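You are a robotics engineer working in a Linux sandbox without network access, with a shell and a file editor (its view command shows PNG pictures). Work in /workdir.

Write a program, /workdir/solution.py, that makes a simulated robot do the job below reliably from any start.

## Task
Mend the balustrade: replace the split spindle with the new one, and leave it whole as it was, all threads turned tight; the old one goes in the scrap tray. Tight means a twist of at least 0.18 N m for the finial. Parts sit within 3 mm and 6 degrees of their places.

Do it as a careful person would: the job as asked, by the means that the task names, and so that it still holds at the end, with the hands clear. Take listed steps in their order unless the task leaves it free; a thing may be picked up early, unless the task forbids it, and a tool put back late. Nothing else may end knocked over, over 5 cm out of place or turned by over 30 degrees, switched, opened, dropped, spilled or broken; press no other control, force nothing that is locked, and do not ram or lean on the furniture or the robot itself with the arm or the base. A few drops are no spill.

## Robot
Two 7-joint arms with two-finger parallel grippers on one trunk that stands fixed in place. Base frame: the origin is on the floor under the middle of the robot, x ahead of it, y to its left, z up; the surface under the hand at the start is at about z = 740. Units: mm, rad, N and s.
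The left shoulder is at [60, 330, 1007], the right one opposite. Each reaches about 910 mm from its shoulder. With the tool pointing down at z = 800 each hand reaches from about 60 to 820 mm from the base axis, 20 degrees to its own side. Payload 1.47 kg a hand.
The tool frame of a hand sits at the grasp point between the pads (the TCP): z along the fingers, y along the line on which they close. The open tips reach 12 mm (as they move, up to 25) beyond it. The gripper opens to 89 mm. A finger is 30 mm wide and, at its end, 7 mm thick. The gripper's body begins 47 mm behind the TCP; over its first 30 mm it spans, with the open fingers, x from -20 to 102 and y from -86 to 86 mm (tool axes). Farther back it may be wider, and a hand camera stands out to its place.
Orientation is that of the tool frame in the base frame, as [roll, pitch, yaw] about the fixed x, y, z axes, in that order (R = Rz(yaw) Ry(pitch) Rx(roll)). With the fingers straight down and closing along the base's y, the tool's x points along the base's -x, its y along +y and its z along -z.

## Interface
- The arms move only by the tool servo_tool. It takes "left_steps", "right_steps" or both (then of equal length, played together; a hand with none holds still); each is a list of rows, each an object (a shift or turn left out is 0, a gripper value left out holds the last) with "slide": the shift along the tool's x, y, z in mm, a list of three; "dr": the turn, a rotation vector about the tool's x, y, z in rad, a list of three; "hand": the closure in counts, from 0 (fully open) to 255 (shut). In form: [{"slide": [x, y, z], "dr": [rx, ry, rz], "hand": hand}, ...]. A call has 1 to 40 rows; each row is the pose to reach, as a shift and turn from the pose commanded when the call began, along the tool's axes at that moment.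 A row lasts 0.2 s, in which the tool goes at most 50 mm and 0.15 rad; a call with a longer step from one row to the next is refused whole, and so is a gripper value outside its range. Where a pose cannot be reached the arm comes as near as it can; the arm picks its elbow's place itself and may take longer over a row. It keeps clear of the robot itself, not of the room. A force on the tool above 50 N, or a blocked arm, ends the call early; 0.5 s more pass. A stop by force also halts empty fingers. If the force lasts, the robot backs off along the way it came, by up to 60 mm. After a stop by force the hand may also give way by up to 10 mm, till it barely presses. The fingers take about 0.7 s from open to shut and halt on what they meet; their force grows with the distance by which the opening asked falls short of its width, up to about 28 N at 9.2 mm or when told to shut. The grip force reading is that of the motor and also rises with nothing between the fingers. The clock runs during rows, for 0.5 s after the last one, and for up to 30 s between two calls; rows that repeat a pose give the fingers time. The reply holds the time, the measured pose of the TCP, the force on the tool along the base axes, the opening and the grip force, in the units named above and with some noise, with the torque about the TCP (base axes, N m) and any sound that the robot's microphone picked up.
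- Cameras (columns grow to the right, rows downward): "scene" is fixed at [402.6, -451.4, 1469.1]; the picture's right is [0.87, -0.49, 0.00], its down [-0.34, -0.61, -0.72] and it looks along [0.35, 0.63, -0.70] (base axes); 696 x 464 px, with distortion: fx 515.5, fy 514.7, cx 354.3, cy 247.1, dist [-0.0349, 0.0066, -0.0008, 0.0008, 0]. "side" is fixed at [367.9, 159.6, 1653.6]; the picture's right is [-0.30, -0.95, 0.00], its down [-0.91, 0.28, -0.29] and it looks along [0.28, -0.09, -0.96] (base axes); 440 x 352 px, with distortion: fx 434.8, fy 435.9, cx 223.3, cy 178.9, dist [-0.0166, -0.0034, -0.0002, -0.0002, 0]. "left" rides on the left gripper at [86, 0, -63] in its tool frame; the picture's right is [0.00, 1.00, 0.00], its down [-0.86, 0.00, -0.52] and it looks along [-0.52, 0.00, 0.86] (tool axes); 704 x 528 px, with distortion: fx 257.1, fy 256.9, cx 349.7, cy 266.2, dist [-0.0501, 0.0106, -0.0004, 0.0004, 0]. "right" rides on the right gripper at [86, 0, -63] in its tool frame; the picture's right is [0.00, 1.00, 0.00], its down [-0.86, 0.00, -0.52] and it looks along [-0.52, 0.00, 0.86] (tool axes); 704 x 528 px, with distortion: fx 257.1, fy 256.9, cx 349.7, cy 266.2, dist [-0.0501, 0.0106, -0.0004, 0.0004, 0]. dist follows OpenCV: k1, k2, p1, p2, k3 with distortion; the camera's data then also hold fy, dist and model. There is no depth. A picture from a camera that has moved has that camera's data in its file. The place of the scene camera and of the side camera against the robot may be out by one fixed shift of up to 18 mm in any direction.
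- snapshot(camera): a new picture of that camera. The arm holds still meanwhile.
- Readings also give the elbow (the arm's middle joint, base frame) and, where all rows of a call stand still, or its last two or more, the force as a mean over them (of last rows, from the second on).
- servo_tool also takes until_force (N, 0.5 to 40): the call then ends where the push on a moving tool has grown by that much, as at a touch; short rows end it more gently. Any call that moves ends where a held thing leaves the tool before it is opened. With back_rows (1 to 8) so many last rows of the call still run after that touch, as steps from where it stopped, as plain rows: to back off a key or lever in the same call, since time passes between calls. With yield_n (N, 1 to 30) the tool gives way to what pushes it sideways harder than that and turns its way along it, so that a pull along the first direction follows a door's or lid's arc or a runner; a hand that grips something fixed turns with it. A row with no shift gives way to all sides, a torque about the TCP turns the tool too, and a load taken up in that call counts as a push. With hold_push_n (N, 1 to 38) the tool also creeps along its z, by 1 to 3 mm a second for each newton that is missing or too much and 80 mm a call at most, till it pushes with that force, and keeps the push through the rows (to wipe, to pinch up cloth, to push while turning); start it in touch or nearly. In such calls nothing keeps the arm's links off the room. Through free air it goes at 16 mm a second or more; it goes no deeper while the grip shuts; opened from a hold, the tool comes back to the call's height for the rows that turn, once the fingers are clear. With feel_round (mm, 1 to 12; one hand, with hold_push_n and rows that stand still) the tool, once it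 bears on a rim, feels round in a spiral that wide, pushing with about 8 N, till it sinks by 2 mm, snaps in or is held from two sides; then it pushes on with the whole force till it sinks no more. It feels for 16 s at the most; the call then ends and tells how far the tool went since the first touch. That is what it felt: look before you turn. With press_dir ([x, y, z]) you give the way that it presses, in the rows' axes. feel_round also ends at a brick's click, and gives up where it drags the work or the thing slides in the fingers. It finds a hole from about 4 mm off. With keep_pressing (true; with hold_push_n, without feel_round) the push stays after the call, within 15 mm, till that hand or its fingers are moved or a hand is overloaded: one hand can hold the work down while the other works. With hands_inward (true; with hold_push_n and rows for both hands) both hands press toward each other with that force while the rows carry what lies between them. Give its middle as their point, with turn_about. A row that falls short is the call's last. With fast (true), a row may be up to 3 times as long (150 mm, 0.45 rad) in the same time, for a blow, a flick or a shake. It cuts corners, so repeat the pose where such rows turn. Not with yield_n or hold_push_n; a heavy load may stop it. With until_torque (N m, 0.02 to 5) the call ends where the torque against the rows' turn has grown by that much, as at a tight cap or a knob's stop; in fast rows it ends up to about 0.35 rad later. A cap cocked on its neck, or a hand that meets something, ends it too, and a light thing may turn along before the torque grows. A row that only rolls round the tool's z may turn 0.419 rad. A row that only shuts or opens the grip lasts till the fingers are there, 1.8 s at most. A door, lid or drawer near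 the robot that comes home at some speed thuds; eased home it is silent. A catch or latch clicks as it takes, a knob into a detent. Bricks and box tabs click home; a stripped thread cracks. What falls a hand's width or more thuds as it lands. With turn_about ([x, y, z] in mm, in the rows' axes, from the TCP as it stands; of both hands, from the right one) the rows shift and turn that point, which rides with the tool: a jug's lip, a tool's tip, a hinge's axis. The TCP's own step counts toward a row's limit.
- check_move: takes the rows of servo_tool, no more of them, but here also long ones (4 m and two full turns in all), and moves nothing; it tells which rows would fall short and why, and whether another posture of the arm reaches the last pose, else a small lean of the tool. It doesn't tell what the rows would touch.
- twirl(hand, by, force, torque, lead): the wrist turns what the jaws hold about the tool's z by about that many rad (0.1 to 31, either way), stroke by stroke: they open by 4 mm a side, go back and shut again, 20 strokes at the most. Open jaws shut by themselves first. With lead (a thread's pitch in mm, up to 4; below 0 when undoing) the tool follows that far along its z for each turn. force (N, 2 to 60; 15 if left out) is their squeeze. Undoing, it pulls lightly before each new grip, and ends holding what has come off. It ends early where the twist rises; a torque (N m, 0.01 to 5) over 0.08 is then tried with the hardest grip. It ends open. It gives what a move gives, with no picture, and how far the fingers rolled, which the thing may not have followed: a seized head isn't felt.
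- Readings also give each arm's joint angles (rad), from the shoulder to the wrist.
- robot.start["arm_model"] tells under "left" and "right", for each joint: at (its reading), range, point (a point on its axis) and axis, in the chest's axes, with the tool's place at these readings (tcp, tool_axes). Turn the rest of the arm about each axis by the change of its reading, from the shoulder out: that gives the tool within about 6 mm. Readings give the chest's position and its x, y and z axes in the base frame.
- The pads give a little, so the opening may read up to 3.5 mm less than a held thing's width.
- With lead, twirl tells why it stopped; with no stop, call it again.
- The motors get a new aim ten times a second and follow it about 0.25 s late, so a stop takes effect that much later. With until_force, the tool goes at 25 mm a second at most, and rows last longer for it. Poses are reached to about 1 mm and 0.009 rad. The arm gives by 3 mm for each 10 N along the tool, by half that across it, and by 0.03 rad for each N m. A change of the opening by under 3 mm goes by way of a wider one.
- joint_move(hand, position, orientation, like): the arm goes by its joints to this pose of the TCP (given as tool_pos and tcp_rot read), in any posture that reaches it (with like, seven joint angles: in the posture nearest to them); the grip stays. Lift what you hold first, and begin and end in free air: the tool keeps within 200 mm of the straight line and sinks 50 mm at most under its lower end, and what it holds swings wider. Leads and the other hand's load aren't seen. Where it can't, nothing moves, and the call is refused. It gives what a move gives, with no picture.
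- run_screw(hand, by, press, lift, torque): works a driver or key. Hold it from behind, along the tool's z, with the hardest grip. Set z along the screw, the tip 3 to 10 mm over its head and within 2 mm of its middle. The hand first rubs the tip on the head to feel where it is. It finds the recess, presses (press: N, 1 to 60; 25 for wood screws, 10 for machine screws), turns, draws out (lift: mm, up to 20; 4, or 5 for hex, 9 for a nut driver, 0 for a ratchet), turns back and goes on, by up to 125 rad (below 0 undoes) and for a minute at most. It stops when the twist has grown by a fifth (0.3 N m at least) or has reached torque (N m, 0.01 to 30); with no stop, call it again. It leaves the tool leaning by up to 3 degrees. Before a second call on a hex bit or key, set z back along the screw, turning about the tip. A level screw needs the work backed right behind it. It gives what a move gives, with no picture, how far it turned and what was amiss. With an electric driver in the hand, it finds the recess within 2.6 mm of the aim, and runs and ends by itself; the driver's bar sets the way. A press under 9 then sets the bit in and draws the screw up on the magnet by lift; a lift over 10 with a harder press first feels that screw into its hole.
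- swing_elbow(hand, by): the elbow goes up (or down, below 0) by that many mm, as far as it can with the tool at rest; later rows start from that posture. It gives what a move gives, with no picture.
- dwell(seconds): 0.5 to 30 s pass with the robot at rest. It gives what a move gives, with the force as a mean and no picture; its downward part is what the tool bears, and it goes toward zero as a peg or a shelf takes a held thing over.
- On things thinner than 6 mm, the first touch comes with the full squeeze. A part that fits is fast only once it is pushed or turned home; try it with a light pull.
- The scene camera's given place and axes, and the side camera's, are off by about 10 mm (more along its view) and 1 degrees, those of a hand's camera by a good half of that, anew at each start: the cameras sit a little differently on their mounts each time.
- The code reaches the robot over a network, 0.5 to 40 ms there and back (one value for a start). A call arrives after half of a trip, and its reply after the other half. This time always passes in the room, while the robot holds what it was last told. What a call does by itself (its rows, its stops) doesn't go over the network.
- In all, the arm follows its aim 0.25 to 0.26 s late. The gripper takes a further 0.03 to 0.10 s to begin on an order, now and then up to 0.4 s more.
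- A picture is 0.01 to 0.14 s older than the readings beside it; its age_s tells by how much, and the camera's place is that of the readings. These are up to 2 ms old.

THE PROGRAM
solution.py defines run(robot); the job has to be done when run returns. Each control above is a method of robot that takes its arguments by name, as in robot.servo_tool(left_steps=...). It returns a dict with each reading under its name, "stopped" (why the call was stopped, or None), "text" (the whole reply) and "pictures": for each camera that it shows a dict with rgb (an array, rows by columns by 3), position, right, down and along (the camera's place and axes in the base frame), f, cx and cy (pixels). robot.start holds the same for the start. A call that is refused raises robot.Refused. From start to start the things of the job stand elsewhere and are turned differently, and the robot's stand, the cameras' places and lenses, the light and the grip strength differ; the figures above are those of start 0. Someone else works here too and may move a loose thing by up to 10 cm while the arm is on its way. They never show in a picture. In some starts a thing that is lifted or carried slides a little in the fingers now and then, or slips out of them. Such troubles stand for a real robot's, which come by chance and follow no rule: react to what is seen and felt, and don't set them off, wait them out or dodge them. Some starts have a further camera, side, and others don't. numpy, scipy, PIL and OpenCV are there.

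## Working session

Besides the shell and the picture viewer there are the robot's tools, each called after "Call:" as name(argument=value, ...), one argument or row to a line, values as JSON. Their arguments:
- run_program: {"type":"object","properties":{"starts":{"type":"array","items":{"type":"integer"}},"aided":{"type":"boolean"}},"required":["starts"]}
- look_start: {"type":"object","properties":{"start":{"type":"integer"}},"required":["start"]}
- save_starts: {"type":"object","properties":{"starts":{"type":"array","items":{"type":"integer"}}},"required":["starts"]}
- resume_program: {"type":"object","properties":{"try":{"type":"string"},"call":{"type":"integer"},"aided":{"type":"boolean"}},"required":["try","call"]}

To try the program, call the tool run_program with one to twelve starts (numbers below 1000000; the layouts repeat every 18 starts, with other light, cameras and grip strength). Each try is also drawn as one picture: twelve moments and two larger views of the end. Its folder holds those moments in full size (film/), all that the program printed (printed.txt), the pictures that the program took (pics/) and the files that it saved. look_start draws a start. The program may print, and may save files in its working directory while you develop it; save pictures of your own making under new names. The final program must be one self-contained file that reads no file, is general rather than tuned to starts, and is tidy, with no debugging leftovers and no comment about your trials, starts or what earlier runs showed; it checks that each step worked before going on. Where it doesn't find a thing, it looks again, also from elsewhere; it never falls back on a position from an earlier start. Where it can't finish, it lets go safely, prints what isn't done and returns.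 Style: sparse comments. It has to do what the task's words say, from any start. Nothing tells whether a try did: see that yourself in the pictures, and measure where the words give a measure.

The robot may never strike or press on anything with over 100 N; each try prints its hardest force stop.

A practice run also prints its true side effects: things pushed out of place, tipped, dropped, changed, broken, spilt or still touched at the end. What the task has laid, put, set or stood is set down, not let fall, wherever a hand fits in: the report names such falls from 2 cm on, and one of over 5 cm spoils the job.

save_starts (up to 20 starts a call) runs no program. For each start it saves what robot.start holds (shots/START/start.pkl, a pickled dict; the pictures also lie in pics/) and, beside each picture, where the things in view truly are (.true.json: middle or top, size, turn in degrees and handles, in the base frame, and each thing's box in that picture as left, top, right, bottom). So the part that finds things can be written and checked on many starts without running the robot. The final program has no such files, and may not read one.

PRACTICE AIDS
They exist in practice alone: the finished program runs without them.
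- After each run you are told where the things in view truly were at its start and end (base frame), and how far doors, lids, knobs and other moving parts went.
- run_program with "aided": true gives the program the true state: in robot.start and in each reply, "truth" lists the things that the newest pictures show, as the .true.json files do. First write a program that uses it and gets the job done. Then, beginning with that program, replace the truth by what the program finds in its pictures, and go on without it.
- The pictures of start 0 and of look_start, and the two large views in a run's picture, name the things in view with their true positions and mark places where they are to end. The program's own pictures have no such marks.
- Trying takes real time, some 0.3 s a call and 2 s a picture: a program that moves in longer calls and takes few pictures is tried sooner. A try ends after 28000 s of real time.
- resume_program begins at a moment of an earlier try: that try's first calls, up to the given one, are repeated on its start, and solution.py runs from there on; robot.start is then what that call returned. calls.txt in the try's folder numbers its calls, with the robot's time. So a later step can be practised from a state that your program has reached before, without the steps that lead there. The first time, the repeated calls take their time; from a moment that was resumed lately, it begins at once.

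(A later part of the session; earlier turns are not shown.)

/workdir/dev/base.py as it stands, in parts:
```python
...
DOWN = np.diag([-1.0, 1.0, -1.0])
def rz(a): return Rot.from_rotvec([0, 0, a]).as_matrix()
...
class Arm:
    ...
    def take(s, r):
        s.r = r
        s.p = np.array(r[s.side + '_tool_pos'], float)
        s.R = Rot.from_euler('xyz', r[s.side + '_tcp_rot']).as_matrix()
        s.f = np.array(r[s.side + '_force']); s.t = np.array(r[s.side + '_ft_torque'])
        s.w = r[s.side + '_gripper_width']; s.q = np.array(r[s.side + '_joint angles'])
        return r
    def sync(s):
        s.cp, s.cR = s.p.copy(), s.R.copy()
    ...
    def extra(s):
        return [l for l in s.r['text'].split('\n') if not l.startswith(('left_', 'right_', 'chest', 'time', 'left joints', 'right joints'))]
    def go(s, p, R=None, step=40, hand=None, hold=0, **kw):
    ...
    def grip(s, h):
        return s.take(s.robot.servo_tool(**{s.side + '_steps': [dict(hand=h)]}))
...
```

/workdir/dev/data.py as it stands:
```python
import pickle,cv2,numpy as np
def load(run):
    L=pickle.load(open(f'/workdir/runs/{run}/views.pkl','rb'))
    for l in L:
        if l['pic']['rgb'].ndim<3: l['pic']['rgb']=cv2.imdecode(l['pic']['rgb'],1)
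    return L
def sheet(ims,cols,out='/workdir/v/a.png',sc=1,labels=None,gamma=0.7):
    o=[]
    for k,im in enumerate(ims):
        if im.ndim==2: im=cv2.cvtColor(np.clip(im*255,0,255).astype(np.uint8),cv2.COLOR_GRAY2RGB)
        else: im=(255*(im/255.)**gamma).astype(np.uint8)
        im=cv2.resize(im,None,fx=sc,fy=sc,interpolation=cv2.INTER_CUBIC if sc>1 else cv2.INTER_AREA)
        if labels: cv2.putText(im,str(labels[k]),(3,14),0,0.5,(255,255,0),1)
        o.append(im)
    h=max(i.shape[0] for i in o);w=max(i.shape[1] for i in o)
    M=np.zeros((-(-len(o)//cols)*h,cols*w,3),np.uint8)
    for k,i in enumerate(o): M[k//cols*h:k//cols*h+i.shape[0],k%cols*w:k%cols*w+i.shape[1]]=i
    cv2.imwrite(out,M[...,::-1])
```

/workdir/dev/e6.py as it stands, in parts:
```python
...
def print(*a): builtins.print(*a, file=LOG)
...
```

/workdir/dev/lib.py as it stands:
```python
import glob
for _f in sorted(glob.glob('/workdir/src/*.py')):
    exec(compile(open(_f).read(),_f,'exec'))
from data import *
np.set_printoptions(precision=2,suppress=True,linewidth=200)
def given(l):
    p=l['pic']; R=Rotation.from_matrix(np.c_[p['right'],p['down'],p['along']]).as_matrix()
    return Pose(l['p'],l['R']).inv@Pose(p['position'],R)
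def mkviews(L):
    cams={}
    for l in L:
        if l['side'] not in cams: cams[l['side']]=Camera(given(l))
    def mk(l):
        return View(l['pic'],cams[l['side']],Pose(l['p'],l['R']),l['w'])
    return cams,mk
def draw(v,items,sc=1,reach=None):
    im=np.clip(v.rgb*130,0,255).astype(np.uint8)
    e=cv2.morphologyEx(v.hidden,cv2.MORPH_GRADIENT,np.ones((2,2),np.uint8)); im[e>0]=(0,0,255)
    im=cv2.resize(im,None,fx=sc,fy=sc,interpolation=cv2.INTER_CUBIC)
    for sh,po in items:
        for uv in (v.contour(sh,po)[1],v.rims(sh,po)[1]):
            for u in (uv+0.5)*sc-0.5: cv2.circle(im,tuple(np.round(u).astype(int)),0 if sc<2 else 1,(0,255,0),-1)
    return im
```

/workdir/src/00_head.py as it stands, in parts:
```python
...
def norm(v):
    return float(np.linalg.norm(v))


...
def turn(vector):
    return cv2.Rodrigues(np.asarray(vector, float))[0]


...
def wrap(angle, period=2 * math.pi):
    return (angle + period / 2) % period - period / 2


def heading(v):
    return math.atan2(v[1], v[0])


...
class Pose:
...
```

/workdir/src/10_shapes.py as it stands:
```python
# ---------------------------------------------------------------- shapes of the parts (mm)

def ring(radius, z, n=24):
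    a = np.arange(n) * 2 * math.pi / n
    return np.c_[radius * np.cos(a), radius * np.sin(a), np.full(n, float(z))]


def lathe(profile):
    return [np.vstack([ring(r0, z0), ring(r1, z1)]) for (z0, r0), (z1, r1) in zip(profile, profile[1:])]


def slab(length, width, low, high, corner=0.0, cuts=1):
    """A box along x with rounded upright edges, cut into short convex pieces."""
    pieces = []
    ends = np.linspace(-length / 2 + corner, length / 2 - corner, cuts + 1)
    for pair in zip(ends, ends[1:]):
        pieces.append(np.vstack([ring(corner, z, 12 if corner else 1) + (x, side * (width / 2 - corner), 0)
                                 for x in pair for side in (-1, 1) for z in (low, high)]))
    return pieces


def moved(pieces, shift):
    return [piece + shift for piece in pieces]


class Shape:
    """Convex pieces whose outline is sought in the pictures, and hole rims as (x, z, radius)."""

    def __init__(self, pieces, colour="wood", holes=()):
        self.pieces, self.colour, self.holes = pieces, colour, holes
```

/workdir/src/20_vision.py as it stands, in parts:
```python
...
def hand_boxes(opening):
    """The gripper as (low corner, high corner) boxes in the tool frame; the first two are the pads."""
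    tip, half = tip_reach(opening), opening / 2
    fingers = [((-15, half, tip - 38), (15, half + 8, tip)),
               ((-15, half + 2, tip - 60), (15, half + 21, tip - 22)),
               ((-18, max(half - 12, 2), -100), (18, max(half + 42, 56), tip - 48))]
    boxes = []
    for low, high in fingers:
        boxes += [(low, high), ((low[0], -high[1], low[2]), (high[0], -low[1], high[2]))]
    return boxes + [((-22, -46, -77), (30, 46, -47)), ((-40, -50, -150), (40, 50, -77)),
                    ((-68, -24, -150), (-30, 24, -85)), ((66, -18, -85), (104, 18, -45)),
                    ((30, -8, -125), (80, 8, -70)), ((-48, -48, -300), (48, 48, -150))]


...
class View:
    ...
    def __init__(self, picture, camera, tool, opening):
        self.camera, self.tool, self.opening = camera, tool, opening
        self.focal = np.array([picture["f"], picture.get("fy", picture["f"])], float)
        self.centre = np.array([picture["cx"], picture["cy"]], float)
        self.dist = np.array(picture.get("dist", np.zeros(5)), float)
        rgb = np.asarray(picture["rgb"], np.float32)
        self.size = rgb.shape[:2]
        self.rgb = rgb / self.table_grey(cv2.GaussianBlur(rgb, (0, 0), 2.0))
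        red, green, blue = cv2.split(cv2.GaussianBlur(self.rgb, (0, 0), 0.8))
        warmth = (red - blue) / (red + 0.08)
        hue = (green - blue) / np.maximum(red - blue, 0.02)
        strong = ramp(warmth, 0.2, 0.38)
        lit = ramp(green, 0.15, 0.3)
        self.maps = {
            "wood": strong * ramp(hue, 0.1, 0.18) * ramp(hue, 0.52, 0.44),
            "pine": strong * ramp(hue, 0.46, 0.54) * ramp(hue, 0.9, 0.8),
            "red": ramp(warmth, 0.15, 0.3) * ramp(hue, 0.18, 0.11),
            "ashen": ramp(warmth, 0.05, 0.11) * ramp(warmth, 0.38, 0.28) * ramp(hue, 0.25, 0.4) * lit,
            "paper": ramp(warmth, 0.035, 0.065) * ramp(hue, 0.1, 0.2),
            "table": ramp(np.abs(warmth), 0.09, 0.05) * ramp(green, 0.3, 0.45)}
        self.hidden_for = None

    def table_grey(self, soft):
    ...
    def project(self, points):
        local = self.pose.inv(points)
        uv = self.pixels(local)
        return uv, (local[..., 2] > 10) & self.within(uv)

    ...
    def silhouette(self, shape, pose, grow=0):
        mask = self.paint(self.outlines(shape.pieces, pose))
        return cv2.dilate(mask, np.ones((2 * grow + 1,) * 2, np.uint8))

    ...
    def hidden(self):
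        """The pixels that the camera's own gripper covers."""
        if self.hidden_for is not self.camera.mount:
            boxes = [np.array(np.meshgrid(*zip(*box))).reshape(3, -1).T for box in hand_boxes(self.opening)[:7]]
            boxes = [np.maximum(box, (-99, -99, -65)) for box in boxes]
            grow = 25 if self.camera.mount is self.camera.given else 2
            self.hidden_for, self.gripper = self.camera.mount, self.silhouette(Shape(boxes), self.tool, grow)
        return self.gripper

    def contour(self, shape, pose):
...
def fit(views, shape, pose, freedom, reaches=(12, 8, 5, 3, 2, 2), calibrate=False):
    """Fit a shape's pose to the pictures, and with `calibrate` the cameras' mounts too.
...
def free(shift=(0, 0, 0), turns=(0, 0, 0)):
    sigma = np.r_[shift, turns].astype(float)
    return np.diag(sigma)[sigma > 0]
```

Call:
resume_program(
  try="008_start2",
  call=329,
  aided=true,
)

```text
start 2: the program ran to its end; ended at 501 s after 64 calls; force stops 0; side effects: none; picture: runs/009_start2/film.png
truly, at the start (base frame, mm): spindle middle [610.0, 200.0, 805.0], turned -90.0 degrees; spindle middle [610.0, 145.0, 805.0], turned -90.0 degrees; spindle middle [610.0, 90.0, 805.0], turned -90.0 degrees; spindle middle [570.0, -172.0, 793.0], turned -90.0 degrees; spindle middle [610.0, -20.0, 805.0], turned -90.0 degrees; top rail middle [610.0, 90.0, 848.0], turned -90.0 degrees; finial middle [610.0, 255.0, 875.0], turned -90.0 degrees; finial middle [610.0, -75.0, 875.0], turned -90.0 degrees; split spindle middle [610.0, 35.0, 805.0], turned -90.0 degrees; scrap tray top [734.0, -170.0, 744.0], turned 86.0 degrees
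truly, at the end (base frame, mm): spindle middle [610.0, 200.0, 805.0], turned -90.0 degrees; spindle middle [610.0, 145.0, 805.0], turned -90.0 degrees; spindle middle [610.0, 90.0, 805.0], turned -90.0 degrees; spindle middle [610.0, 35.0, 805.0], turned -44.0 degrees; spindle middle [610.0, -20.0, 805.0], turned -90.0 degrees; top rail middle [611.0, 90.0, 848.0], turned -90.0 degrees; finial middle [500.0, 291.0, 760.0], turned -28.0 degrees; finial middle [610.0, -75.0, 875.0], turned 46.0 degrees; split spindle middle [731.0, -168.0, 753.0], turned 103.0 degrees; scrap tray top [734.0, -170.0, 744.0], turned 86.0 degrees; scrap tray middle [734.0, -170.0, 751.0], turned 86.0 degrees; copper cup pull middle [630.0, -290.0, 752.0], turned 0.0 degrees; copper cup pull middle [630.0, -365.0, 752.0], turned 0.0 degrees; leaflet middle [894.0, 136.0, 873.0], turned -94.0 degrees; unwaxed cup pull middle [780.0, -339.0, 752.0], turned -86.0 degrees
0, 40.0, 23.0], 'yaw': -86.0, 'tilt': 0, 'foot_top_z': [740.0, 763.0]}]}
{'stopped': None, 'text': 'right hand would fall short: row 2 (row 2: joint 7 at its end (1 is at the shoulder); short by 1.0 mm and 0.297 rad; another posture of the arm reaches the last pose)', 'right hand would fall short': 'row 2 (row 2: joint 7 at its end (1 is at the shoulder); short by 1.0 mm and 0.297 rad; another posture of the arm reaches the last pose)', 'truth': [{'name': 'spindle', 'centre': [610.0, 200.0, 805.0], 'size': [18.0, 18.0, 92.0], 'yaw': -90.0, 'tilt': 0, 'foot_top_z': [759.0, 851.0]}, {'name': 'spindle', 'centre': [610.0, 145.0, 805.0], 'size': [18.0, 18.0, 92.0], 'yaw': -90.0, 'tilt': 0, 'foot_top_z': [759.0, 851.0]}, {'name': 'spindle', 'centre': [610.0, 90.0, 805.0], 'size': [18.0, 18.0, 92.0], 'yaw': -90.0, 'tilt': 0, 'foot_top_z':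 [759.0, 851.0]}, {'name': 'spindle', 'centre': [610.0, 35.0, 805.0], 'size': [18.0, 18.0, 92.0], 'yaw': -44.0, 'tilt': 0, 'foot_top_z': [759.0, 851.0]}, {'name': 'spindle', 'centre': [610.0, -20.0, 805.0], 'size': [18.0, 18.0, 92.0], 'yaw': -90.0, 'tilt': 0, 'foot_top_z': [759.0, 851.0]}, {'name': 'top rail', 'centre': [611.0, 90.0, 848.0], 'size': [370.0, 28.0, 13.0], 'yaw': -90.0, 'tilt': 0, 'foot_top_z': [842.0, 855.0]}, {'name': 'finial', 'centre': [500.0, 291.0, 760.0], 'size': [27.0, 27.0, 41.0], 'yaw': -28.0, 'tilt': 0, 'foot_top_z': [740.0, 781.0]}, {'name': 'finial', 'centre': [610.0, -75.0, 875.0], 'size': [27.0, 27.0, 41.0], 'yaw': 46.0, 'tilt': 0, 'foot_top_z': [855.0, 896.0]}, {'name': 'split spindle', 'centre': [731.0, -168.0, 753.0], 'size': [18.0, 18.0, 92.0], 'yaw': 103.0, 'tilt': 90, 'foot_top_z': [743.0, 763.0]}, {'name': 'scrap tray', 'top': [734.0, -170.0, 744.0], 'size': [84.0, 124.0], 'yaw': 86.0}, {'name': 'scrap tray', 'centre': [734.0, -170.0, 751.0], 'size': [90.0, 130.0, 22.0], 'yaw': 86.0, 'tilt': 0, 'foot_top_z': [740.0, 762.0]}, {'name': 'copper cup pull', 'centre': [630.0, -290.0, 752.0], 'size': [148.0, 40.0, 23.0], 'yaw': 0.0, 'tilt': 0, 'foot_top_z': [740.0, 763.0]}, {'name': 'copper cup pull', 'centre': [630.0, -365.0, 752.0], 'size': [148.0, 40.0, 23.0], 'yaw': 0.0, 'tilt': 0, 'foot_top_z': [740.0, 763.0]}, {'name': 'leaflet', 'centre': [894.0, 136.0, 873.0], 'size': [420.0, 193.0, 265.0], 'yaw': -94.0, 'tilt': 0, 'foot_top_z': [740.0, 1005.0]}, {'name': 'unwaxed cup pull', 'centre': [780.0, -339.0, 752.0], 'size': [148.0, 40.0, 23.0], 'yaw': -86.0, 'tilt': 0, 'foot_top_z': [740.0, 763.0]}]}
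```

```bash
cd /workdir && sed "s/, 'truth'.*//" runs/009_start2/printed.txt | cut -c1-600 | grep -v "^left\|^chest"
```

```text
still [-0.06  0.09 -0.04] [-0.1  0.8  2.3]
still [-0.21  0.04  0.06] [ 0.7  0.  -0.4]
still [-0.18  0.04  0.05] [0.9 0.5 0.6]
0 -1.676 0.1 -0.02 -0.05 [] [] 53.0
1 -1.646 0.01 0.14 -0.02 [] [] 52.0
2 -1.616 0.07 0.03 0.01 [] [] 50.0
3 -1.593 0.25 0.13 0.13 [] [] 50.0
4 -1.562 0.26 0.23 0.15 [] [] 49.0
5 -1.538 0.22 0.12 0.17 [] [] 49.0
6 -1.51 0.15 0.19 0.15 [] [] 48.0
7 -1.477 0.2 0.07 0.14 [] [] 48.0
8 -1.454 0.26 0.08 0.01 [] [] 47.0
9 -1.422 0.18 -0.03 0.05 [] [] 46.0
10 -1.398 0.22 0.13 0.04 [] [] 46.0
11 -1.374 0.19 0.08 0.09 [] [] 46.0
12 -1.34 0.02 0.04 0.1 [] [] 46.0
13 -1.316 0.25 0.03 0.13 [] [] 46.0
time: 495.1
right_tool_pos: [610.9, -76.7, 880.3]
right_tcp_rot: [-3.136, 0.0, 1.911]
right_force: [-4.8, -4.7, 1.5]
right_mean force: [-5.68, -4.56, 1.13]
right_ft_torque: [-0.11, 0.18, 0.25]
right_gripper_width: 26.6
right_grasp_force: 27.8
right_joint angles: [0.094, 0.585, 0.431, 1.543, -0.264, 1.079, -1.321]
right_elbow: [260.3, -287.0, 1225.7]
right joints allow a turn about the tool's z of: [4.712, -1.92]
{'stopped': None, 'text': 'every row is in reach', 'every row is in reach': ''
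{'stopped': None, 'text': 'every row is in reach', 'every row is in reach': ''
{'stopped': None, 'text': 'right hand would fall short: row 2 (row 2: joint 7 at its end (1 is at the shoulder); short by 1.0 mm and 0.297 rad; another posture of the arm reaches the last pose)', 'right hand would fall short': 'row 2 (row 2: joint 7 at its end (1 is at the shoulder); short by 1.0 mm and 0.297 rad; another posture of the arm reaches the last pose)'
```

```bash
cd /workdir && cat > dev/e7.py <<'E'

def run(robot):
    R = Arm(robot, 'right')
    def fin():
        t=[t for t in robot.snapshot(camera='right')['truth'] if t['name']=='finial' and t['centre'][1]<0 and t['centre'][0]>500][0]
        return t['yaw']
    def ex(): return [l[:150] for l in R.extra() if not l.startswith('truth')]
    R.grip(150); R.sync(); R.go([610,-75,884], rz(math.atan2(-R.R[1,0],-R.R[0,0]))@DOWN); R.grip(255)
    R.take(robot.servo_tool(right_steps=[dict(dr=[0,0,-0.1*i]) for i in range(1,7)])); print('undone', R.q[6], R.t, R.f, fin())
    for k in range(16):
        r=R.take(robot.servo_tool(right_steps=[dict(dr=[0,0,0.06])])); a=R.t.copy()
        print(k, round(R.q[6],3), a, ex(), fin())
    for tq in (0.2,0.25,0.3,0.4,0.5):
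        R.grip(150); R.take(robot.servo_tool(right_steps=[dict(dr=[0,0,-0.3])])); R.grip(255); q=R.q[6]
        R.take(robot.servo_tool(right_steps=[dict(dr=[0,0,0.03*i]) for i in range(1,21)], until_torque=tq)); print(tq, round(R.q[6]-q,3), R.t, ex(), fin())
    R.take(robot.twirl(hand='right',by=1,force=60,torque=0.3,lead=1)); print(R.t, ex(), fin())
E
cat dev/base.py dev/e7.py > solution.py
```

```text
(no output)
```

Call:
resume_program(
  try="008_start2",
  call=329,
  aided=true,
)

```text
start 2: the program ran to its end; ended at 483 s after 64 calls; force stops 0; side effects: none; picture: runs/010_start2/film.png
truly, at the start (base frame, mm): spindle middle [610.0, 200.0, 805.0], turned -90.0 degrees; spindle middle [610.0, 145.0, 805.0], turned -90.0 degrees; spindle middle [610.0, 90.0, 805.0], turned -90.0 degrees; spindle middle [570.0, -172.0, 793.0], turned -90.0 degrees; spindle middle [610.0, -20.0, 805.0], turned -90.0 degrees; top rail middle [610.0, 90.0, 848.0], turned -90.0 degrees; finial middle [610.0, 255.0, 875.0], turned -90.0 degrees; finial middle [610.0, -75.0, 875.0], turned -90.0 degrees; split spindle middle [610.0, 35.0, 805.0], turned -90.0 degrees; scrap tray top [734.0, -170.0, 744.0], turned 86.0 degrees
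truly, at the end (base frame, mm): spindle middle [610.0, 200.0, 805.0], turned -90.0 degrees; spindle middle [610.0, 145.0, 805.0], turned -90.0 degrees; spindle middle [610.0, 90.0, 805.0], turned -90.0 degrees; spindle middle [610.0, 35.0, 805.0], turned -44.0 degrees; spindle middle [610.0, -20.0, 805.0], turned -90.0 degrees; top rail middle [611.0, 90.0, 848.0], turned -90.0 degrees; finial middle [500.0, 291.0, 760.0], turned -28.0 degrees; finial middle [610.0, -75.0, 875.0], turned 38.0 degrees; split spindle middle [731.0, -168.0, 753.0], turned 103.0 degrees; scrap tray top [734.0, -170.0, 744.0], turned 86.0 degrees; scrap tray middle [734.0, -170.0, 751.0], turned 86.0 degrees; copper cup pull middle [630.0, -290.0, 752.0], turned 0.0 degrees; copper cup pull middle [630.0, -365.0, 752.0], turned 0.0 degrees; unwaxed cup pull middle [780.0, -339.0, 752.0], turned -86.0 degrees; leaflet middle [894.0, 136.0, 873.0], turned -94.0 degrees
undone -2.255 [ 0.01 -0.02  0.01] [ 0.4 -0.7  0.5] 89.0
0 -2.203 [0.   0.04 0.04] [] 86.0
1 -2.149 [ 0.   -0.01  0.  ] [] 82.0
2 -2.089 [-0.03  0.02 -0.01] [] 79.0
3 -2.04 [0.01 0.01 0.03] [] 76.0
4 -1.979 [0.01 0.01 0.08] [] 72.0
5 -1.927 [-0.01 -0.02  0.05] [] 69.0
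6 -1.868 [ 0.02 -0.01  0.1 ] [] 65.0
7 -1.813 [-0.03  0.    0.07] [] 62.0
8 -1.761 [ 0.03 -0.01  0.12] [] 59.0
9 -1.702 [0.03 0.02 0.15] [] 55.0
10 -1.649 [0.04 0.07 0.17] [] 52.0
11 -1.593 [ 0.18 -0.06  0.24] [] 48.0
12 -1.541 [ 0.04 -0.02  0.3 ] [] 46.0
13 -1.485 [0.03 0.02 0.33] [] 44.0
14 -1.433 [-0.07  0.11  0.36] [] 43.0
15 -1.372 [ 0.02 -0.05  0.36] [] 42.0
0.2 0.014 [-0.01 -0.03 -0.22] ['stopped in row 2 (right hand): the torque grew by the amount asked; the commanded pose is now the measured one'] 42.0
0.25 0.044 [-0.24  0.19 -0.13] ['stopped in row 3 (right hand): the torque grew by the amount asked; the commanded pose is now the measured one'] 42.0
0.3 0.014 [-0.06  0.05 -0.16] ['stopped in row 2 (right hand): the torque grew by the amount asked; the commanded pose is now the measured one'] 42.0
0.4 0.553 [ 0.06 -0.02  0.19] [] 41.0
0.5 0.545 [-0.05  0.05  0.3 ] [] 39.0
[-0.01 -0.05  0.01] ['fingers rolled: 0.995', 'strokes: 1'] 38.0
```

```bash
cd /workdir && cut -c1-400 runs/010_start2/printed.txt
```

```text
undone -2.255 [ 0.01 -0.02  0.01] [ 0.4 -0.7  0.5] 89.0
0 -2.203 [0.   0.04 0.04] [] 86.0
1 -2.149 [ 0.   -0.01  0.  ] [] 82.0
2 -2.089 [-0.03  0.02 -0.01] [] 79.0
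3 -2.04 [0.01 0.01 0.03] [] 76.0
4 -1.979 [0.01 0.01 0.08] [] 72.0
5 -1.927 [-0.01 -0.02  0.05] [] 69.0
6 -1.868 [ 0.02 -0.01  0.1 ] [] 65.0
7 -1.813 [-0.03  0.    0.07] [] 62.0
8 -1.761 [ 0.03 -0.01  0.12] [] 59.0
9 -1.702 [0.03 0.02 0.15] [] 55.0
10 -1.649 [0.04 0.07 0.17] [] 52.0
11 -1.593 [ 0.18 -0.06  0.24] [] 48.0
12 -1.541 [ 0.04 -0.02  0.3 ] [] 46.0
13 -1.485 [0.03 0.02 0.33] [] 44.0
14 -1.433 [-0.07  0.11  0.36] [] 43.0
15 -1.372 [ 0.02 -0.05  0.36] [] 42.0
0.2 0.014 [-0.01 -0.03 -0.22] ['stopped in row 2 (right hand): the torque grew by the amount asked; the commanded pose is now the measured one'] 42.0
0.25 0.044 [-0.24  0.19 -0.13] ['stopped in row 3 (right hand): the torque grew by the amount asked; the commanded pose is now the measured one'] 42.0
0.3 0.014 [-0.06  0.05 -0.16] ['stopped in row 2 (right hand): the torque grew by the amount asked; the commanded pose is now the measured one'] 42.0
0.4 0.553 [ 0.06 -0.02  0.19] [] 41.0
0.5 0.545 [-0.05  0.05  0.3 ] [] 39.0
[-0.01 -0.05  0.01] ['fingers rolled: 0.995', 'strokes: 1'] 38.0
```

```bash
cd /workdir
python3 - <<'E'
import re
p='/workdir/src/10_shapes.py'
s=open(p).read()
s=s[:s.index('class Shape')]+'''class Shape:
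    """Convex pieces whose outline is sought in the pictures.

    `spine` holds points well inside, `rests` the ways it can rest on a table,
    and `holes` the rims of its holes as (x, z, radius).
    """

    def __init__(self, pieces, colour="wood", spine=(), rests=(), holes=()):
        self.pieces, self.colour, self.rests, self.holes = pieces, colour, rests, holes
        self.spine = np.array(spine, float)
        self.corners = np.vstack(pieces)


def lying(height, rise=0.0):
    return Pose(Z * height, turn(Y * (math.pi / 2 - rise)))


TABLE_ABOUT = 740.0
POST_X = (-165, 165)
HOLE_X = (-110, -55, 0, 55, 110)
SPINDLE_Z, RAIL_Z, FINIAL_Z, SPARE_Z = 65.0, 108.5, 135.0, 53.0
THREAD_PITCH, THREAD_LENGTH = 1.0, 6.0
TRAY_FLOOR = 4.0

SPINDLE_HALF = [(0, 8.8), (9, 8.1), (17, 5.4), (21, 7.3), (25, 5.6), (28, 8.8), (37, 8.8), (37, 4.7),
                (42.3, 4.7), (46, 2.3)]
SPINDLE_PIECES = lathe([(-z, r) for z, r in SPINDLE_HALF[:0:-1]] + SPINDLE_HALF)
SPINDLE, SPLIT = (Shape(SPINDLE_PIECES, colour, np.outer([-34, -22, -10, 0, 10, 22, 34], Z), [lying(9)])
                  for colour in ("wood", "ashen"))
FINIAL = Shape(lathe([(-20, 10.7), (-15.8, 10.7), (-13.3, 7.4), (-9, 11.8), (-4, 13.3), (2, 13.5), (8, 12.4),
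                      (12, 9.8), (15.6, 5), (20, 3.9), (21, 0.5)]),
               spine=[-16 * Z, -7 * Z, 7 * Z, 15 * Z, 7 * X, -7 * X, 7 * Y, -7 * Y],
               rests=[Pose(20 * Z), lying(13.7, 0.15)])
RAIL = Shape(slab(370, 28, -6.5, 6.5, 9.7, 12), spine=np.outer(np.linspace(-178, 178, 14), X),
             rests=[Pose(6.5 * Z), Pose(14 * Z, turn(X * math.pi / 2))],
             holes=[(x, z, 5.7) for x in POST_X + HOLE_X for z in (-6.5, 6.5)])
TRAY = Shape(slab(130, 90, 0, 22), "red", [(x, y, 8) for x in (-50, -17, 17, 50) for y in (-30, 0, 30)], [Pose()])
TRAY_WALLS = Shape(slab(130, 90, 0, TRAY_FLOOR) + [piece for side in (-1, 1) for piece in
                   moved(slab(130, 3, 0, 22), side * 43.5 * Y) + moved(slab(3, 90, 0, 22), side * 63.5 * X)])
POST = lathe([(28, 12.8), (40, 12.8), (44, 7.8), (56, 11.7), (80, 7.8), (86, 11.8), (90, 8.7), (93, 11.8),
              (102, 11.8)])
FRAME = Shape(slab(379, 43.5, 8, 28, 2, 6) + [piece for x in POST_X for piece in
                                              moved(POST + lathe([(102, 5), (126, 5)]), x * X)])
BALUSTRADE = Shape(FRAME.pieces + moved(RAIL.pieces, RAIL_Z * Z)
                   + [piece for x in POST_X for piece in moved(FINIAL.pieces, (x, 0, FINIAL_Z))]
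                   + [piece for x in HOLE_X for piece in moved(SPINDLE_PIECES, (x, 0, SPINDLE_Z))],
                   spine=[(x, 0, z) for x in np.linspace(-175, 175, 7) for z in (18, RAIL_Z)]
                   + [(x, 0, z) for x in POST_X for z in (60, FINIAL_Z, FINIAL_Z + 10)], rests=[Pose()])


'''
open(p,'w').write(s)
p='/workdir/src/20_vision.py'
s=open(p).read()
s=s.replace('''               ((-15, half + 2, tip - 60), (15, half + 21, tip - 22)),
               ((-18, max(half - 12, 2), -100), (18, max(half + 42, 56), tip - 48))]''','''               ((-15, half + 2, tip - 60), (15, half + 18, tip - 24)),
               ((-18, min(half + 2, 30), -100), (18, max(half + 34, 52), tip - 50))]''')
open(p,'w').write(s)
E
cat > dev/t1.py <<'E'
from lib import *
L=load('008_start2'); cams,mk=mkviews(L)
print([(i,l['tag'],l['side'][0]) for i,l in enumerate(L)])
F=Pose((610,90,740),turn(Z*math.pi/2))
for side in cams:
    vs=[mk(l) for l in L if l['side']==side and l['tag'] in('prefin','done','prerail','railplaced','parked')]
    print(fit(vs,BALUSTRADE,F,free((.01,.01,.01)),(25,18,12,8,5,3,2,2),True)[1],cams[side].mount.p)
ims=[draw(mk(l),[]) for t in ('prefin','carried','presplit','newcarried') for l in [next(l for l in L if l['tag']==t)]]
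sheet(ims,2)
E
cd dev && python3 t1.py
```

```text
[(0, 'prefin', 'r'), (1, 'gripfin', 'r'), (2, 'off', 'r'), (3, 'lifted', 'r'), (4, 'carried', 'r'), (5, 'down', 'r'), (6, 'parked', 'r'), (7, 'prefin', 'l'), (8, 'gripfin', 'l'), (9, 'off', 'l'), (10, 'lifted', 'l'), (11, 'carried', 'l'), (12, 'down', 'l'), (13, 'parked', 'l'), (14, 'prerail', 'l'), (15, 'griprail', 'l'), (16, 'raillifted', 'l'), (17, 'railcarried', 'l'), (18, 'railparked', 'l'), (19, 'presplit', 'r'), (20, 'gripsplit', 'r'), (21, 'splitlifted', 'r'), (22, 'splitlifted', 'r'), (23, 'splitcarried', 'r'), (24, 'overtray', 'r'), (25, 'overtray2', 'r'), (26, 'overtray2', 'r'), (27, 'intray', 'r'), (28, 'laid', 'r'), (29, 'prenew', 'r'), (30, 'gripnew', 'r'), (31, 'newlifted', 'r'), (32, 'newcarried', 'r'), (33, 'overhole', 'r'), (34, 'inhole', 'r'), (35, 'newplaced', 'r'), (36, 'prerail2', 'l'), (37, 'griprail2', 'l'), (38, 'raillifted2', 'l'), (39, 'railover', 'l'), (40, 'railover', 'l'), (41, 'railon', 'l'), (42, 'railplaced', 'l'), (43, 'prefin2', 'r'), (44, 'gripfin2', 'r'), (45, 'lifted2', 'r'), (46, 'overstud', 'r'), (47, 'onstud', 'r'), (48, 'turned', 'r'), (49, 'turned', 'r'), (50, 'turned', 'r'), (51, 'turned', 'r'), (52, 'turned', 'r'), (53, 'done', 'r'), (54, 'prefin2', 'l'), (55, 'gripfin2', 'l'), (56, 'lifted2', 'l'), (57, 'overstud', 'l'), (58, 'onstud', 'l'), (59, 'turned', 'l'), (60, 'turned', 'l'), (61, 'turned', 'l'), (62, 'done', 'l')]
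0.8388540734109221 [ 94.82  -0.03 -74.07]
0.8121812181218122 [ 94.64  -2.41 -57.37]
```

View /workdir/v/a.png

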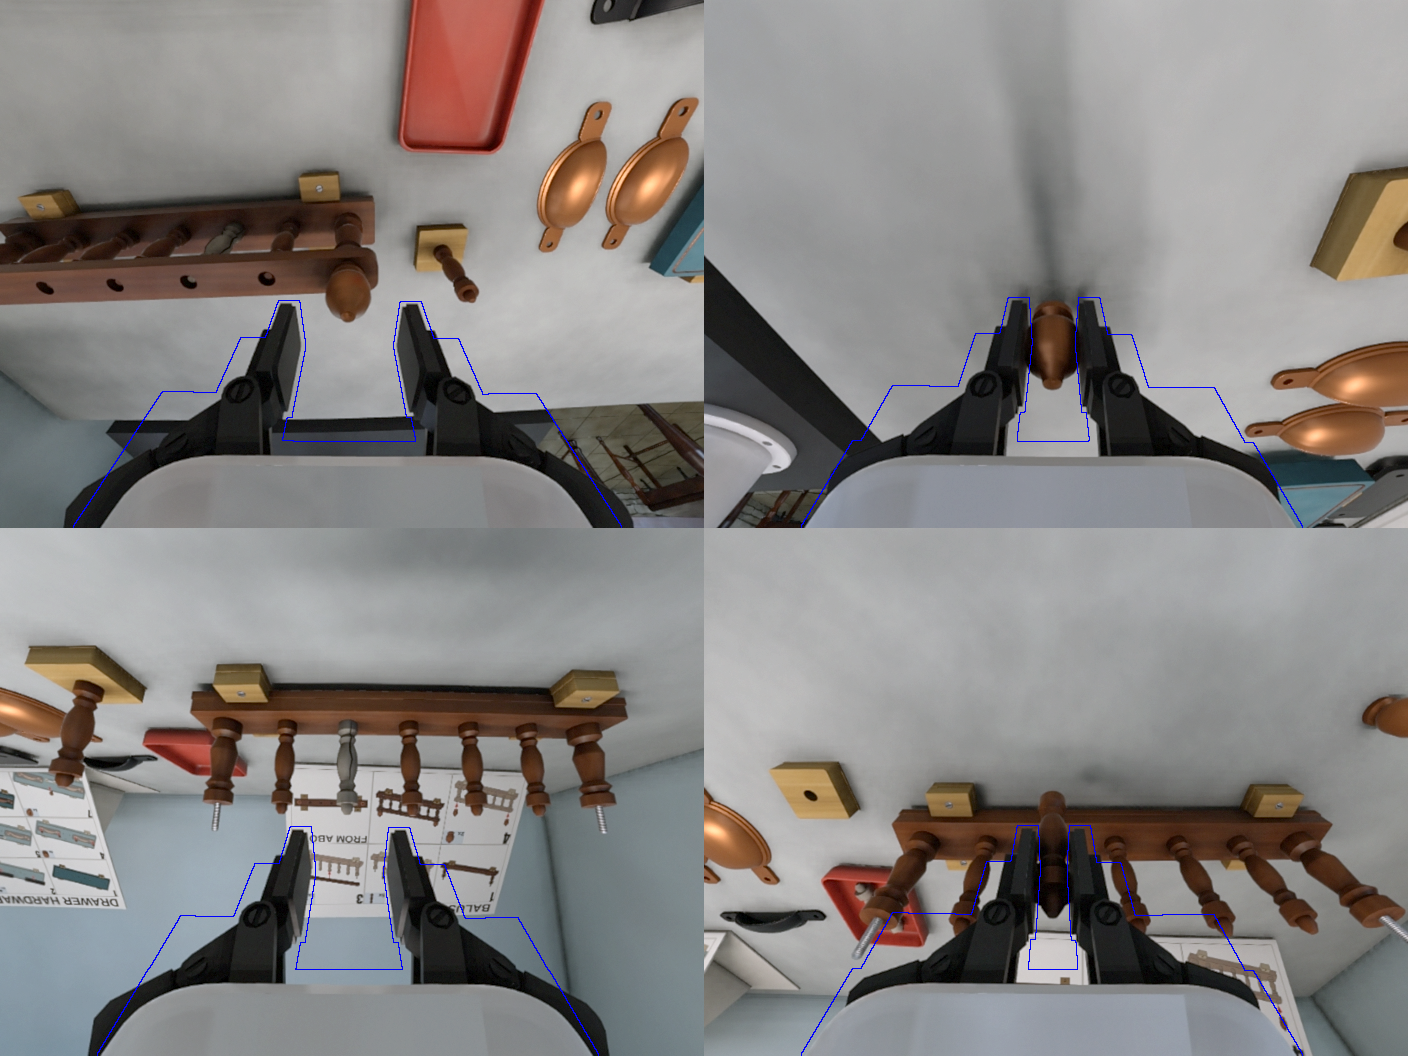

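```bash
cd /workdir && python3 - <<'E'
p='/workdir/src/10_shapes.py'
s=open(p).read()
s=s.replace("lathe([(102, 5), (126, 5)])","lathe([(102, 3), (126, 3)])")
open(p,'w').write(s)
p='/workdir/src/20_vision.py'
s=open(p).read()
s=s.replace('''               ((-15, half + 2, tip - 60), (15, half + 18, tip - 24)),
               ((-18, min(half + 2, 30), -100), (18, max(half + 34, 52), tip - 50))]''','''               ((-15, half + 2, tip - 60), (15, half + 18, tip - 30)),
               ((-18, min(half + 2, 30), -100), (18, half + 30, tip - 52)),
               ((-18, half + 20, -100), (18, max(half + 43, 56), tip - 64))]''')
s=s.replace("hand_boxes(self.opening)[:7]","hand_boxes(self.opening)[:9]")
s=s.replace('''        self.hidden_for = None
''','''        self.covered = np.zeros(self.size, np.uint8)
        self.gripper_for = self.gripper = None
''')
s=s.replace('''        """The pixels that the camera's own gripper covers."""
        if self.hidden_for is not self.camera.mount:''','''        """The pixels that the camera's own gripper or other known things cover."""
        if self.gripper_for is not self.camera.mount:''')
s=s.replace('''            self.hidden_for, self.gripper = self.camera.mount, self.silhouette(Shape(boxes), self.tool, grow)
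        return self.gripper
''','''            self.gripper_for, self.gripper = self.camera.mount, self.silhouette(Shape(boxes), self.tool, grow)
        return self.gripper | self.covered

    def cover(self, things):
        self.covered = np.zeros(self.size, np.uint8)
        for shape, pose in things:
            self.covered |= self.silhouette(shape, pose, 3)

    def read(self, image, points):
        """The image's values where the points appear, and which of them are in plain view."""
        uv, seen = self.project(points)
        column, row = np.moveaxis(np.where(seen[..., None], np.round(uv), 0).astype(int), -1, 0)
        return image[row, column], seen & (self.hidden[row, column] == 0)
''')
s=s.rstrip('\n')+'\n\n\n'
open(p,'w').write(s)
E
cat > src/30_finding.py <<'E'
# ---------------------------------------------------------------- finding things

def guesses(views, shape, spots, count):
    """The likeliest resting poses on `spots`: the spine on the shape's colour, the surroundings not."""
    maps = [cv2.GaussianBlur(view.maps[shape.colour], (0, 0), 2.5) for view in views]

    def colour_at(points):
        readings = [view.read(image, points) for view, image in zip(views, maps)]
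        return (0.1 + sum(value * seen for value, seen in readings)) / (0.3 + sum(seen for _, seen in readings))

    found = []
    for rest in shape.rests:
        spine = rest(shape.spine)
        middle = spine.mean(0)
        half = np.abs(rest(shape.corners)).max(0) * (1, 1, 0)
        halo = middle + (half + (9, 9, 0)) * [(x, y, 0) for x in (-1, -0.5, 0.5, 1) for y in (-1, 0, 1)
                                              if abs(x) == 1 and not y or abs(x) < 1 and y]
        near = spots[colour_at(spots + middle) > 0.36]
        if not len(near):
            continue
        period = 2 * math.pi if shape is FINIAL else math.pi
        yaws = np.arange(0, period, 6 / half[0]) if half[0] > 1.2 * half[1] else [0.0]
        scores = np.array([colour_at(near[:, None] + spine @ turn(Z * -yaw)).mean(1)
                           - 0.7 * colour_at(near[:, None] + halo @ turn(Z * -yaw)).mean(1) for yaw in yaws])
        for _ in range(count):
            k, i = np.unravel_index(scores.argmax(), scores.shape)
            if scores[k, i] < 0.2:
                break
            found.append((scores[k, i], Pose(near[i], turn(Z * yaws[k])) @ rest))
            alike = np.abs(wrap(np.array(yaws) - yaws[k], period)) < 25 / half[0]
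            scores[np.ix_(alike, np.linalg.norm(near - near[i], axis=1) < 18)] = 0
    return [pose for _, pose in sorted(found, key=lambda item: -item[0])[:count]]


def filling(views, shape, pose, colour=None):
    """The share of the visible silhouette that has the colour, and how much of it is visible at best."""
    inside, area, visible = 0.0, 1e-6, 0.0
    for view in views:
        whole = view.silhouette(shape, pose) > 0
        plain = whole & (view.hidden == 0)
        inside += view.maps[colour or shape.colour][plain].sum()
        area += plain.sum()
        visible = max(visible, view.project(pose(shape.spine))[1].mean() * plain.sum() / max(whole.sum(), 1))
    return inside / area, visible


def grid(low, high, step, z):
    x, y = np.meshgrid(np.arange(low[0], high[0], step), np.arange(low[1], high[1], step), indexing="ij")
    return np.stack([x, y, np.full(x.shape, z)], -1).astype(float)


E
cat > dev/t2.py <<'E'
from lib import *
import json,time
for n in list(range(19))+[21,39,1005]:
    s=pickle.load(open(f'/workdir/shots/{n}/start.pkl','rb'))
    L=[dict(side=k,pic=s['pictures'][k],p=s[k+'_tool_pos'],R=Rotation.from_euler('xyz',s[k+'_tcp_rot']).as_matrix(),w=s[k+'_gripper_width']) for k in ('left','right')]
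    cams,mk=mkviews(L); vs=[mk(l) for l in L]
    T=[t for t in json.load(open(f'/workdir/shots/{n}/pics/000_left.true.json'))['things'] if t['name']=='top rail'][0]['centre']
    t=time.time()
    G=guesses(vs,BALUSTRADE,grid((300,-400),(850,400),8,740).reshape(-1,3),3)
    t=time.time()-t
    p,sh=fit(vs,BALUSTRADE,G[0],free((15,15,3),(0,0,.05)),(16,12,8,5,3,2),True)
    print(n,'%.1fs'%t,[((g.p-T)[:2].round(),round(math.degrees(heading(g.R[:,0])))) for g in G[:2]],p.p-(T[0],T[1],740),round(sh,2),cams['left'].given.p)
E
cd dev && python3 t2.py
```

```text
0 0.3s [(array([ -6., 110.]), 62), (array([  18., -106.]), 102)] [ -4.34 108.39  -0.47] 0.13 [ 86.1   0.6 -63. ]
1 0.2s [(array([ -24., -114.]), 91), (array([   0., -114.]), 100)] [ -12.5  -114.56    0.21] 0.38 [ 85.5    0.38 -62.9 ]
2 0.3s [(array([10.,  6.]), 91), (array([-14.,  -2.]), 87)] [ 8.12  3.39 -0.09] 0.85 [ 86.8   -0.41 -62.9 ]
3 0.3s [(array([  -8., -118.]), 118), (array([  16., -166.]), 122)] [  -8.83 -116.36    0.64] 0.14 [ 86.5   -0.36 -63.  ]
4 0.3s [(array([ -6., -12.]), 91), (array([10., 20.]), 91)] [ 0.68 -9.26 -0.27] 0.83 [ 85.8   -0.54 -62.1 ]
5 0.3s [(array([ 2., -2.]), 89), (array([50.,  6.]), 107)] [1.09 3.73 0.09] 0.86 [ 85.5   -0.02 -62.8 ]
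6 0.3s [(array([-6., 14.]), 91), (array([   2., -130.]), 114)] [-0.45  4.78 -0.46] 0.92 [ 85.47  -0.24 -62.87]
7 0.3s [(array([-22.,  -2.]), 83), (array([ 2., -2.]), 93)] [-0.83 -1.44 -0.32] 0.88 [ 87.     0.36 -63.  ]
8 0.3s [(array([-14., 110.]), 67), (array([  2., 150.]), 62)] [-12.84 102.69   0.65] 0.13 [ 86.    -0.39 -63.  ]
9 0.3s [(array([ 74., -10.]), 65), (array([ 10., -10.]), 93)] [ 72.98 -12.    -0.56] 0.27 [ 86.4   -0.61 -62.8 ]
10 0.3s [(array([16., -4.]), 93), (array([-8., -4.]), 89)] [ 0.92 -4.11  2.92] 0.76 [ 86.4   -0.69 -62.8 ]
11 0.3s [(array([ -14., -330.]), 87), (array([  18., -106.]), 102)] [  -7.68 -331.1     0.1 ] 0.14 [ 86.     1.06 -62.9 ]
12 0.4s [(array([106., 174.]), 9), (array([  -6., -322.]), 91)] [104.57 175.63   0.6 ] 0.16 [ 85.7    0.67 -63.2 ]
13 0.3s [(array([ 2., 14.]), 87), (array([  -6., -122.]), 93)] [-2.    1.99  0.2 ] 0.85 [ 86.4  -0.5 -62.8]
14 0.3s [(array([-14., 110.]), 65), (array([  2., 150.]), 62)] [ -7.44 109.61   0.56] 0.12 [ 85.9    0.63 -63.  ]
15 0.3s [(array([ 34., 246.]), 58), (array([ 18., 214.]), 58)] [ 45.44 250.83   0.46] 0.11 [ 86.8    0.51 -63.  ]
16 0.3s [(array([-6., -2.]), 91), (array([34., -2.]), 105)] [ 0.42 -3.7  -1.4 ] 0.86 [ 85.    -0.61 -61.2 ]
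17 0.3s [(array([   2., -124.]), 123), (array([  -6., -124.]), 87)] [   3.59 -128.18    0.14] 0.1 [ 85.8   0.5 -62.8]
18 0.3s [(array([  2., -18.]), 89), (array([  -6., -186.]), 62)] [ -6.46 -12.4    1.02] 0.79 [ 87.7  -0.2 -62.2]
21 0.3s [(array([ 8., 10.]), 91), (array([-16.,  10.]), 85)] [3.98 4.22 0.79] 0.84 [ 86.2    0.53 -63.  ]
39 0.3s [(array([ 8., 10.]), 91), (array([-8., -6.]), 89)] [-1.7  -0.6   0.43] 0.8 [ 86.9   -0.09 -62.9 ]
1005 0.3s [(array([-6.,  6.]), 91), (array([74., 22.]), 120)] [ 0.24 -1.01 -1.03] 0.83 [ 85.6   -0.61 -62.8 ]
```

```bash
cd /workdir && python3 - <<'E'
p='/workdir/src/10_shapes.py'
s=open(p).read()
s=s.replace("np.linspace(-175, 175, 7) for z","np.linspace(-175, 175, 15) for z").replace("for z in (60, FINIAL_Z, FINIAL_Z + 10)]","for z in (45, 60, 75, 90, FINIAL_Z - 5, FINIAL_Z + 8)]")
open(p,'w').write(s)
E
cat > dev/t2.py <<'E'
from lib import *
import json,time
ims=[]
for n in list(range(19))+[21,39,1005]:
    s=pickle.load(open(f'/workdir/shots/{n}/start.pkl','rb'))
    L=[dict(side=k,pic=s['pictures'][k],p=s[k+'_tool_pos'],R=Rotation.from_euler('xyz',s[k+'_tcp_rot']).as_matrix(),w=s[k+'_gripper_width']) for k in ('left','right')]
    cams,mk=mkviews(L); vs=[mk(l) for l in L]
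    T=[t for t in json.load(open(f'/workdir/shots/{n}/pics/000_left.true.json'))['things'] if t['name']=='top rail'][0]['centre']
    o=[]
    for v in vs:
        G=guesses([v],BALUSTRADE,grid((300,-400),(850,400),6,740).reshape(-1,3),4)
        o.append([round(fit([v],BALUSTRADE,g,free((15,15,10),(.01,.01,.05)),(12,8,5,3,2))[1],2) for g in G])
    print(n,o)
    if n in (0,8,12): ims+=[draw(vs[1],[]),vs[1].maps['wood']]
sheet(ims,2,sc=0.7)
E
cd dev && time python3 t2.py
```

```text
0 [[0.07, 0.12, 0.88, 0.18], [0.1, 0.12, 0.11, 0.17]]
1 [[0.2, 0.18, 0.15, 0.17], [0.15, 0.17, 0.15, 0.06]]
2 [[0.78, 0.18, 0.79, 0.79], [0.11, 0.11, 0.16, 0.14]]
3 [[0.18, 0.11, 0.12, 0.2], [0.13, 0.07, 0.07, 0.13]]
4 [[0.9, 0.91, 0.12, 0.9], [0.2, 0.2, 0.22, 0.81]]
5 [[0.82, 0.82, 0.16, 0.17], [0.12, 0.11, 0.17, 0.43]]
6 [[0.23, 0.08, 0.16, 0.12], [0.17, 0.17, 0.92, 0.15]]
7 [[0.91, 0.92, 0.11, 0.92], [0.11, 0.13, 0.11, 0.11]]
8 [[0.13, 0.12, 0.12, 0.15], [0.13, 0.11, 0.1, 0.1]]
9 [[0.16, 0.08, 0.16, 0.11], [0.85, 0.16, 0.86, 0.27]]
10 [[0.17, 0.82, 0.79, 0.13], [0.12, 0.16, 0.13, 0.19]]
11 [[0.29, 0.23, 0.2, 0.38], [0.13, 0.1, 0.13, 0.15]]
12 [[0.17, 0.11, 0.16, 0.26], [0.14, 0.13, 0.1, 0.2]]
13 [[0.86, 0.12, 0.86, 0.37], [0.09, 0.07, 0.14, 0.14]]
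14 [[0.18, 0.18, 0.84, 0.15], [0.11, 0.1, 0.15, 0.14]]
15 [[0.12, 0.12, 0.11, 0.12], [0.14, 0.17, 0.22, 0.17]]
16 [[0.92, 0.93, 0.9, 0.13], [0.11, 0.1, 0.11, 0.16]]
17 [[0.81, 0.14, 0.15, 0.18], [0.11, 0.1, 0.1, 0.07]]
18 [[0.87, 0.87, 0.86, 0.87], [0.25, 0.2, 0.25, 0.22]]
21 [[0.19, 0.15, 0.93, 0.9], [0.13, 0.1, 0.12, 0.14]]
39 [[0.12, 0.15, 0.14, 0.8], [0.15, 0.13, 0.15, 0.12]]
1005 [[0.85, 0.17, 0.14, 0.32], [0.1, 0.16, 0.1, 0.11]]
real	0m26.741s
user	0m26.865s
sys	0m0.076s
```

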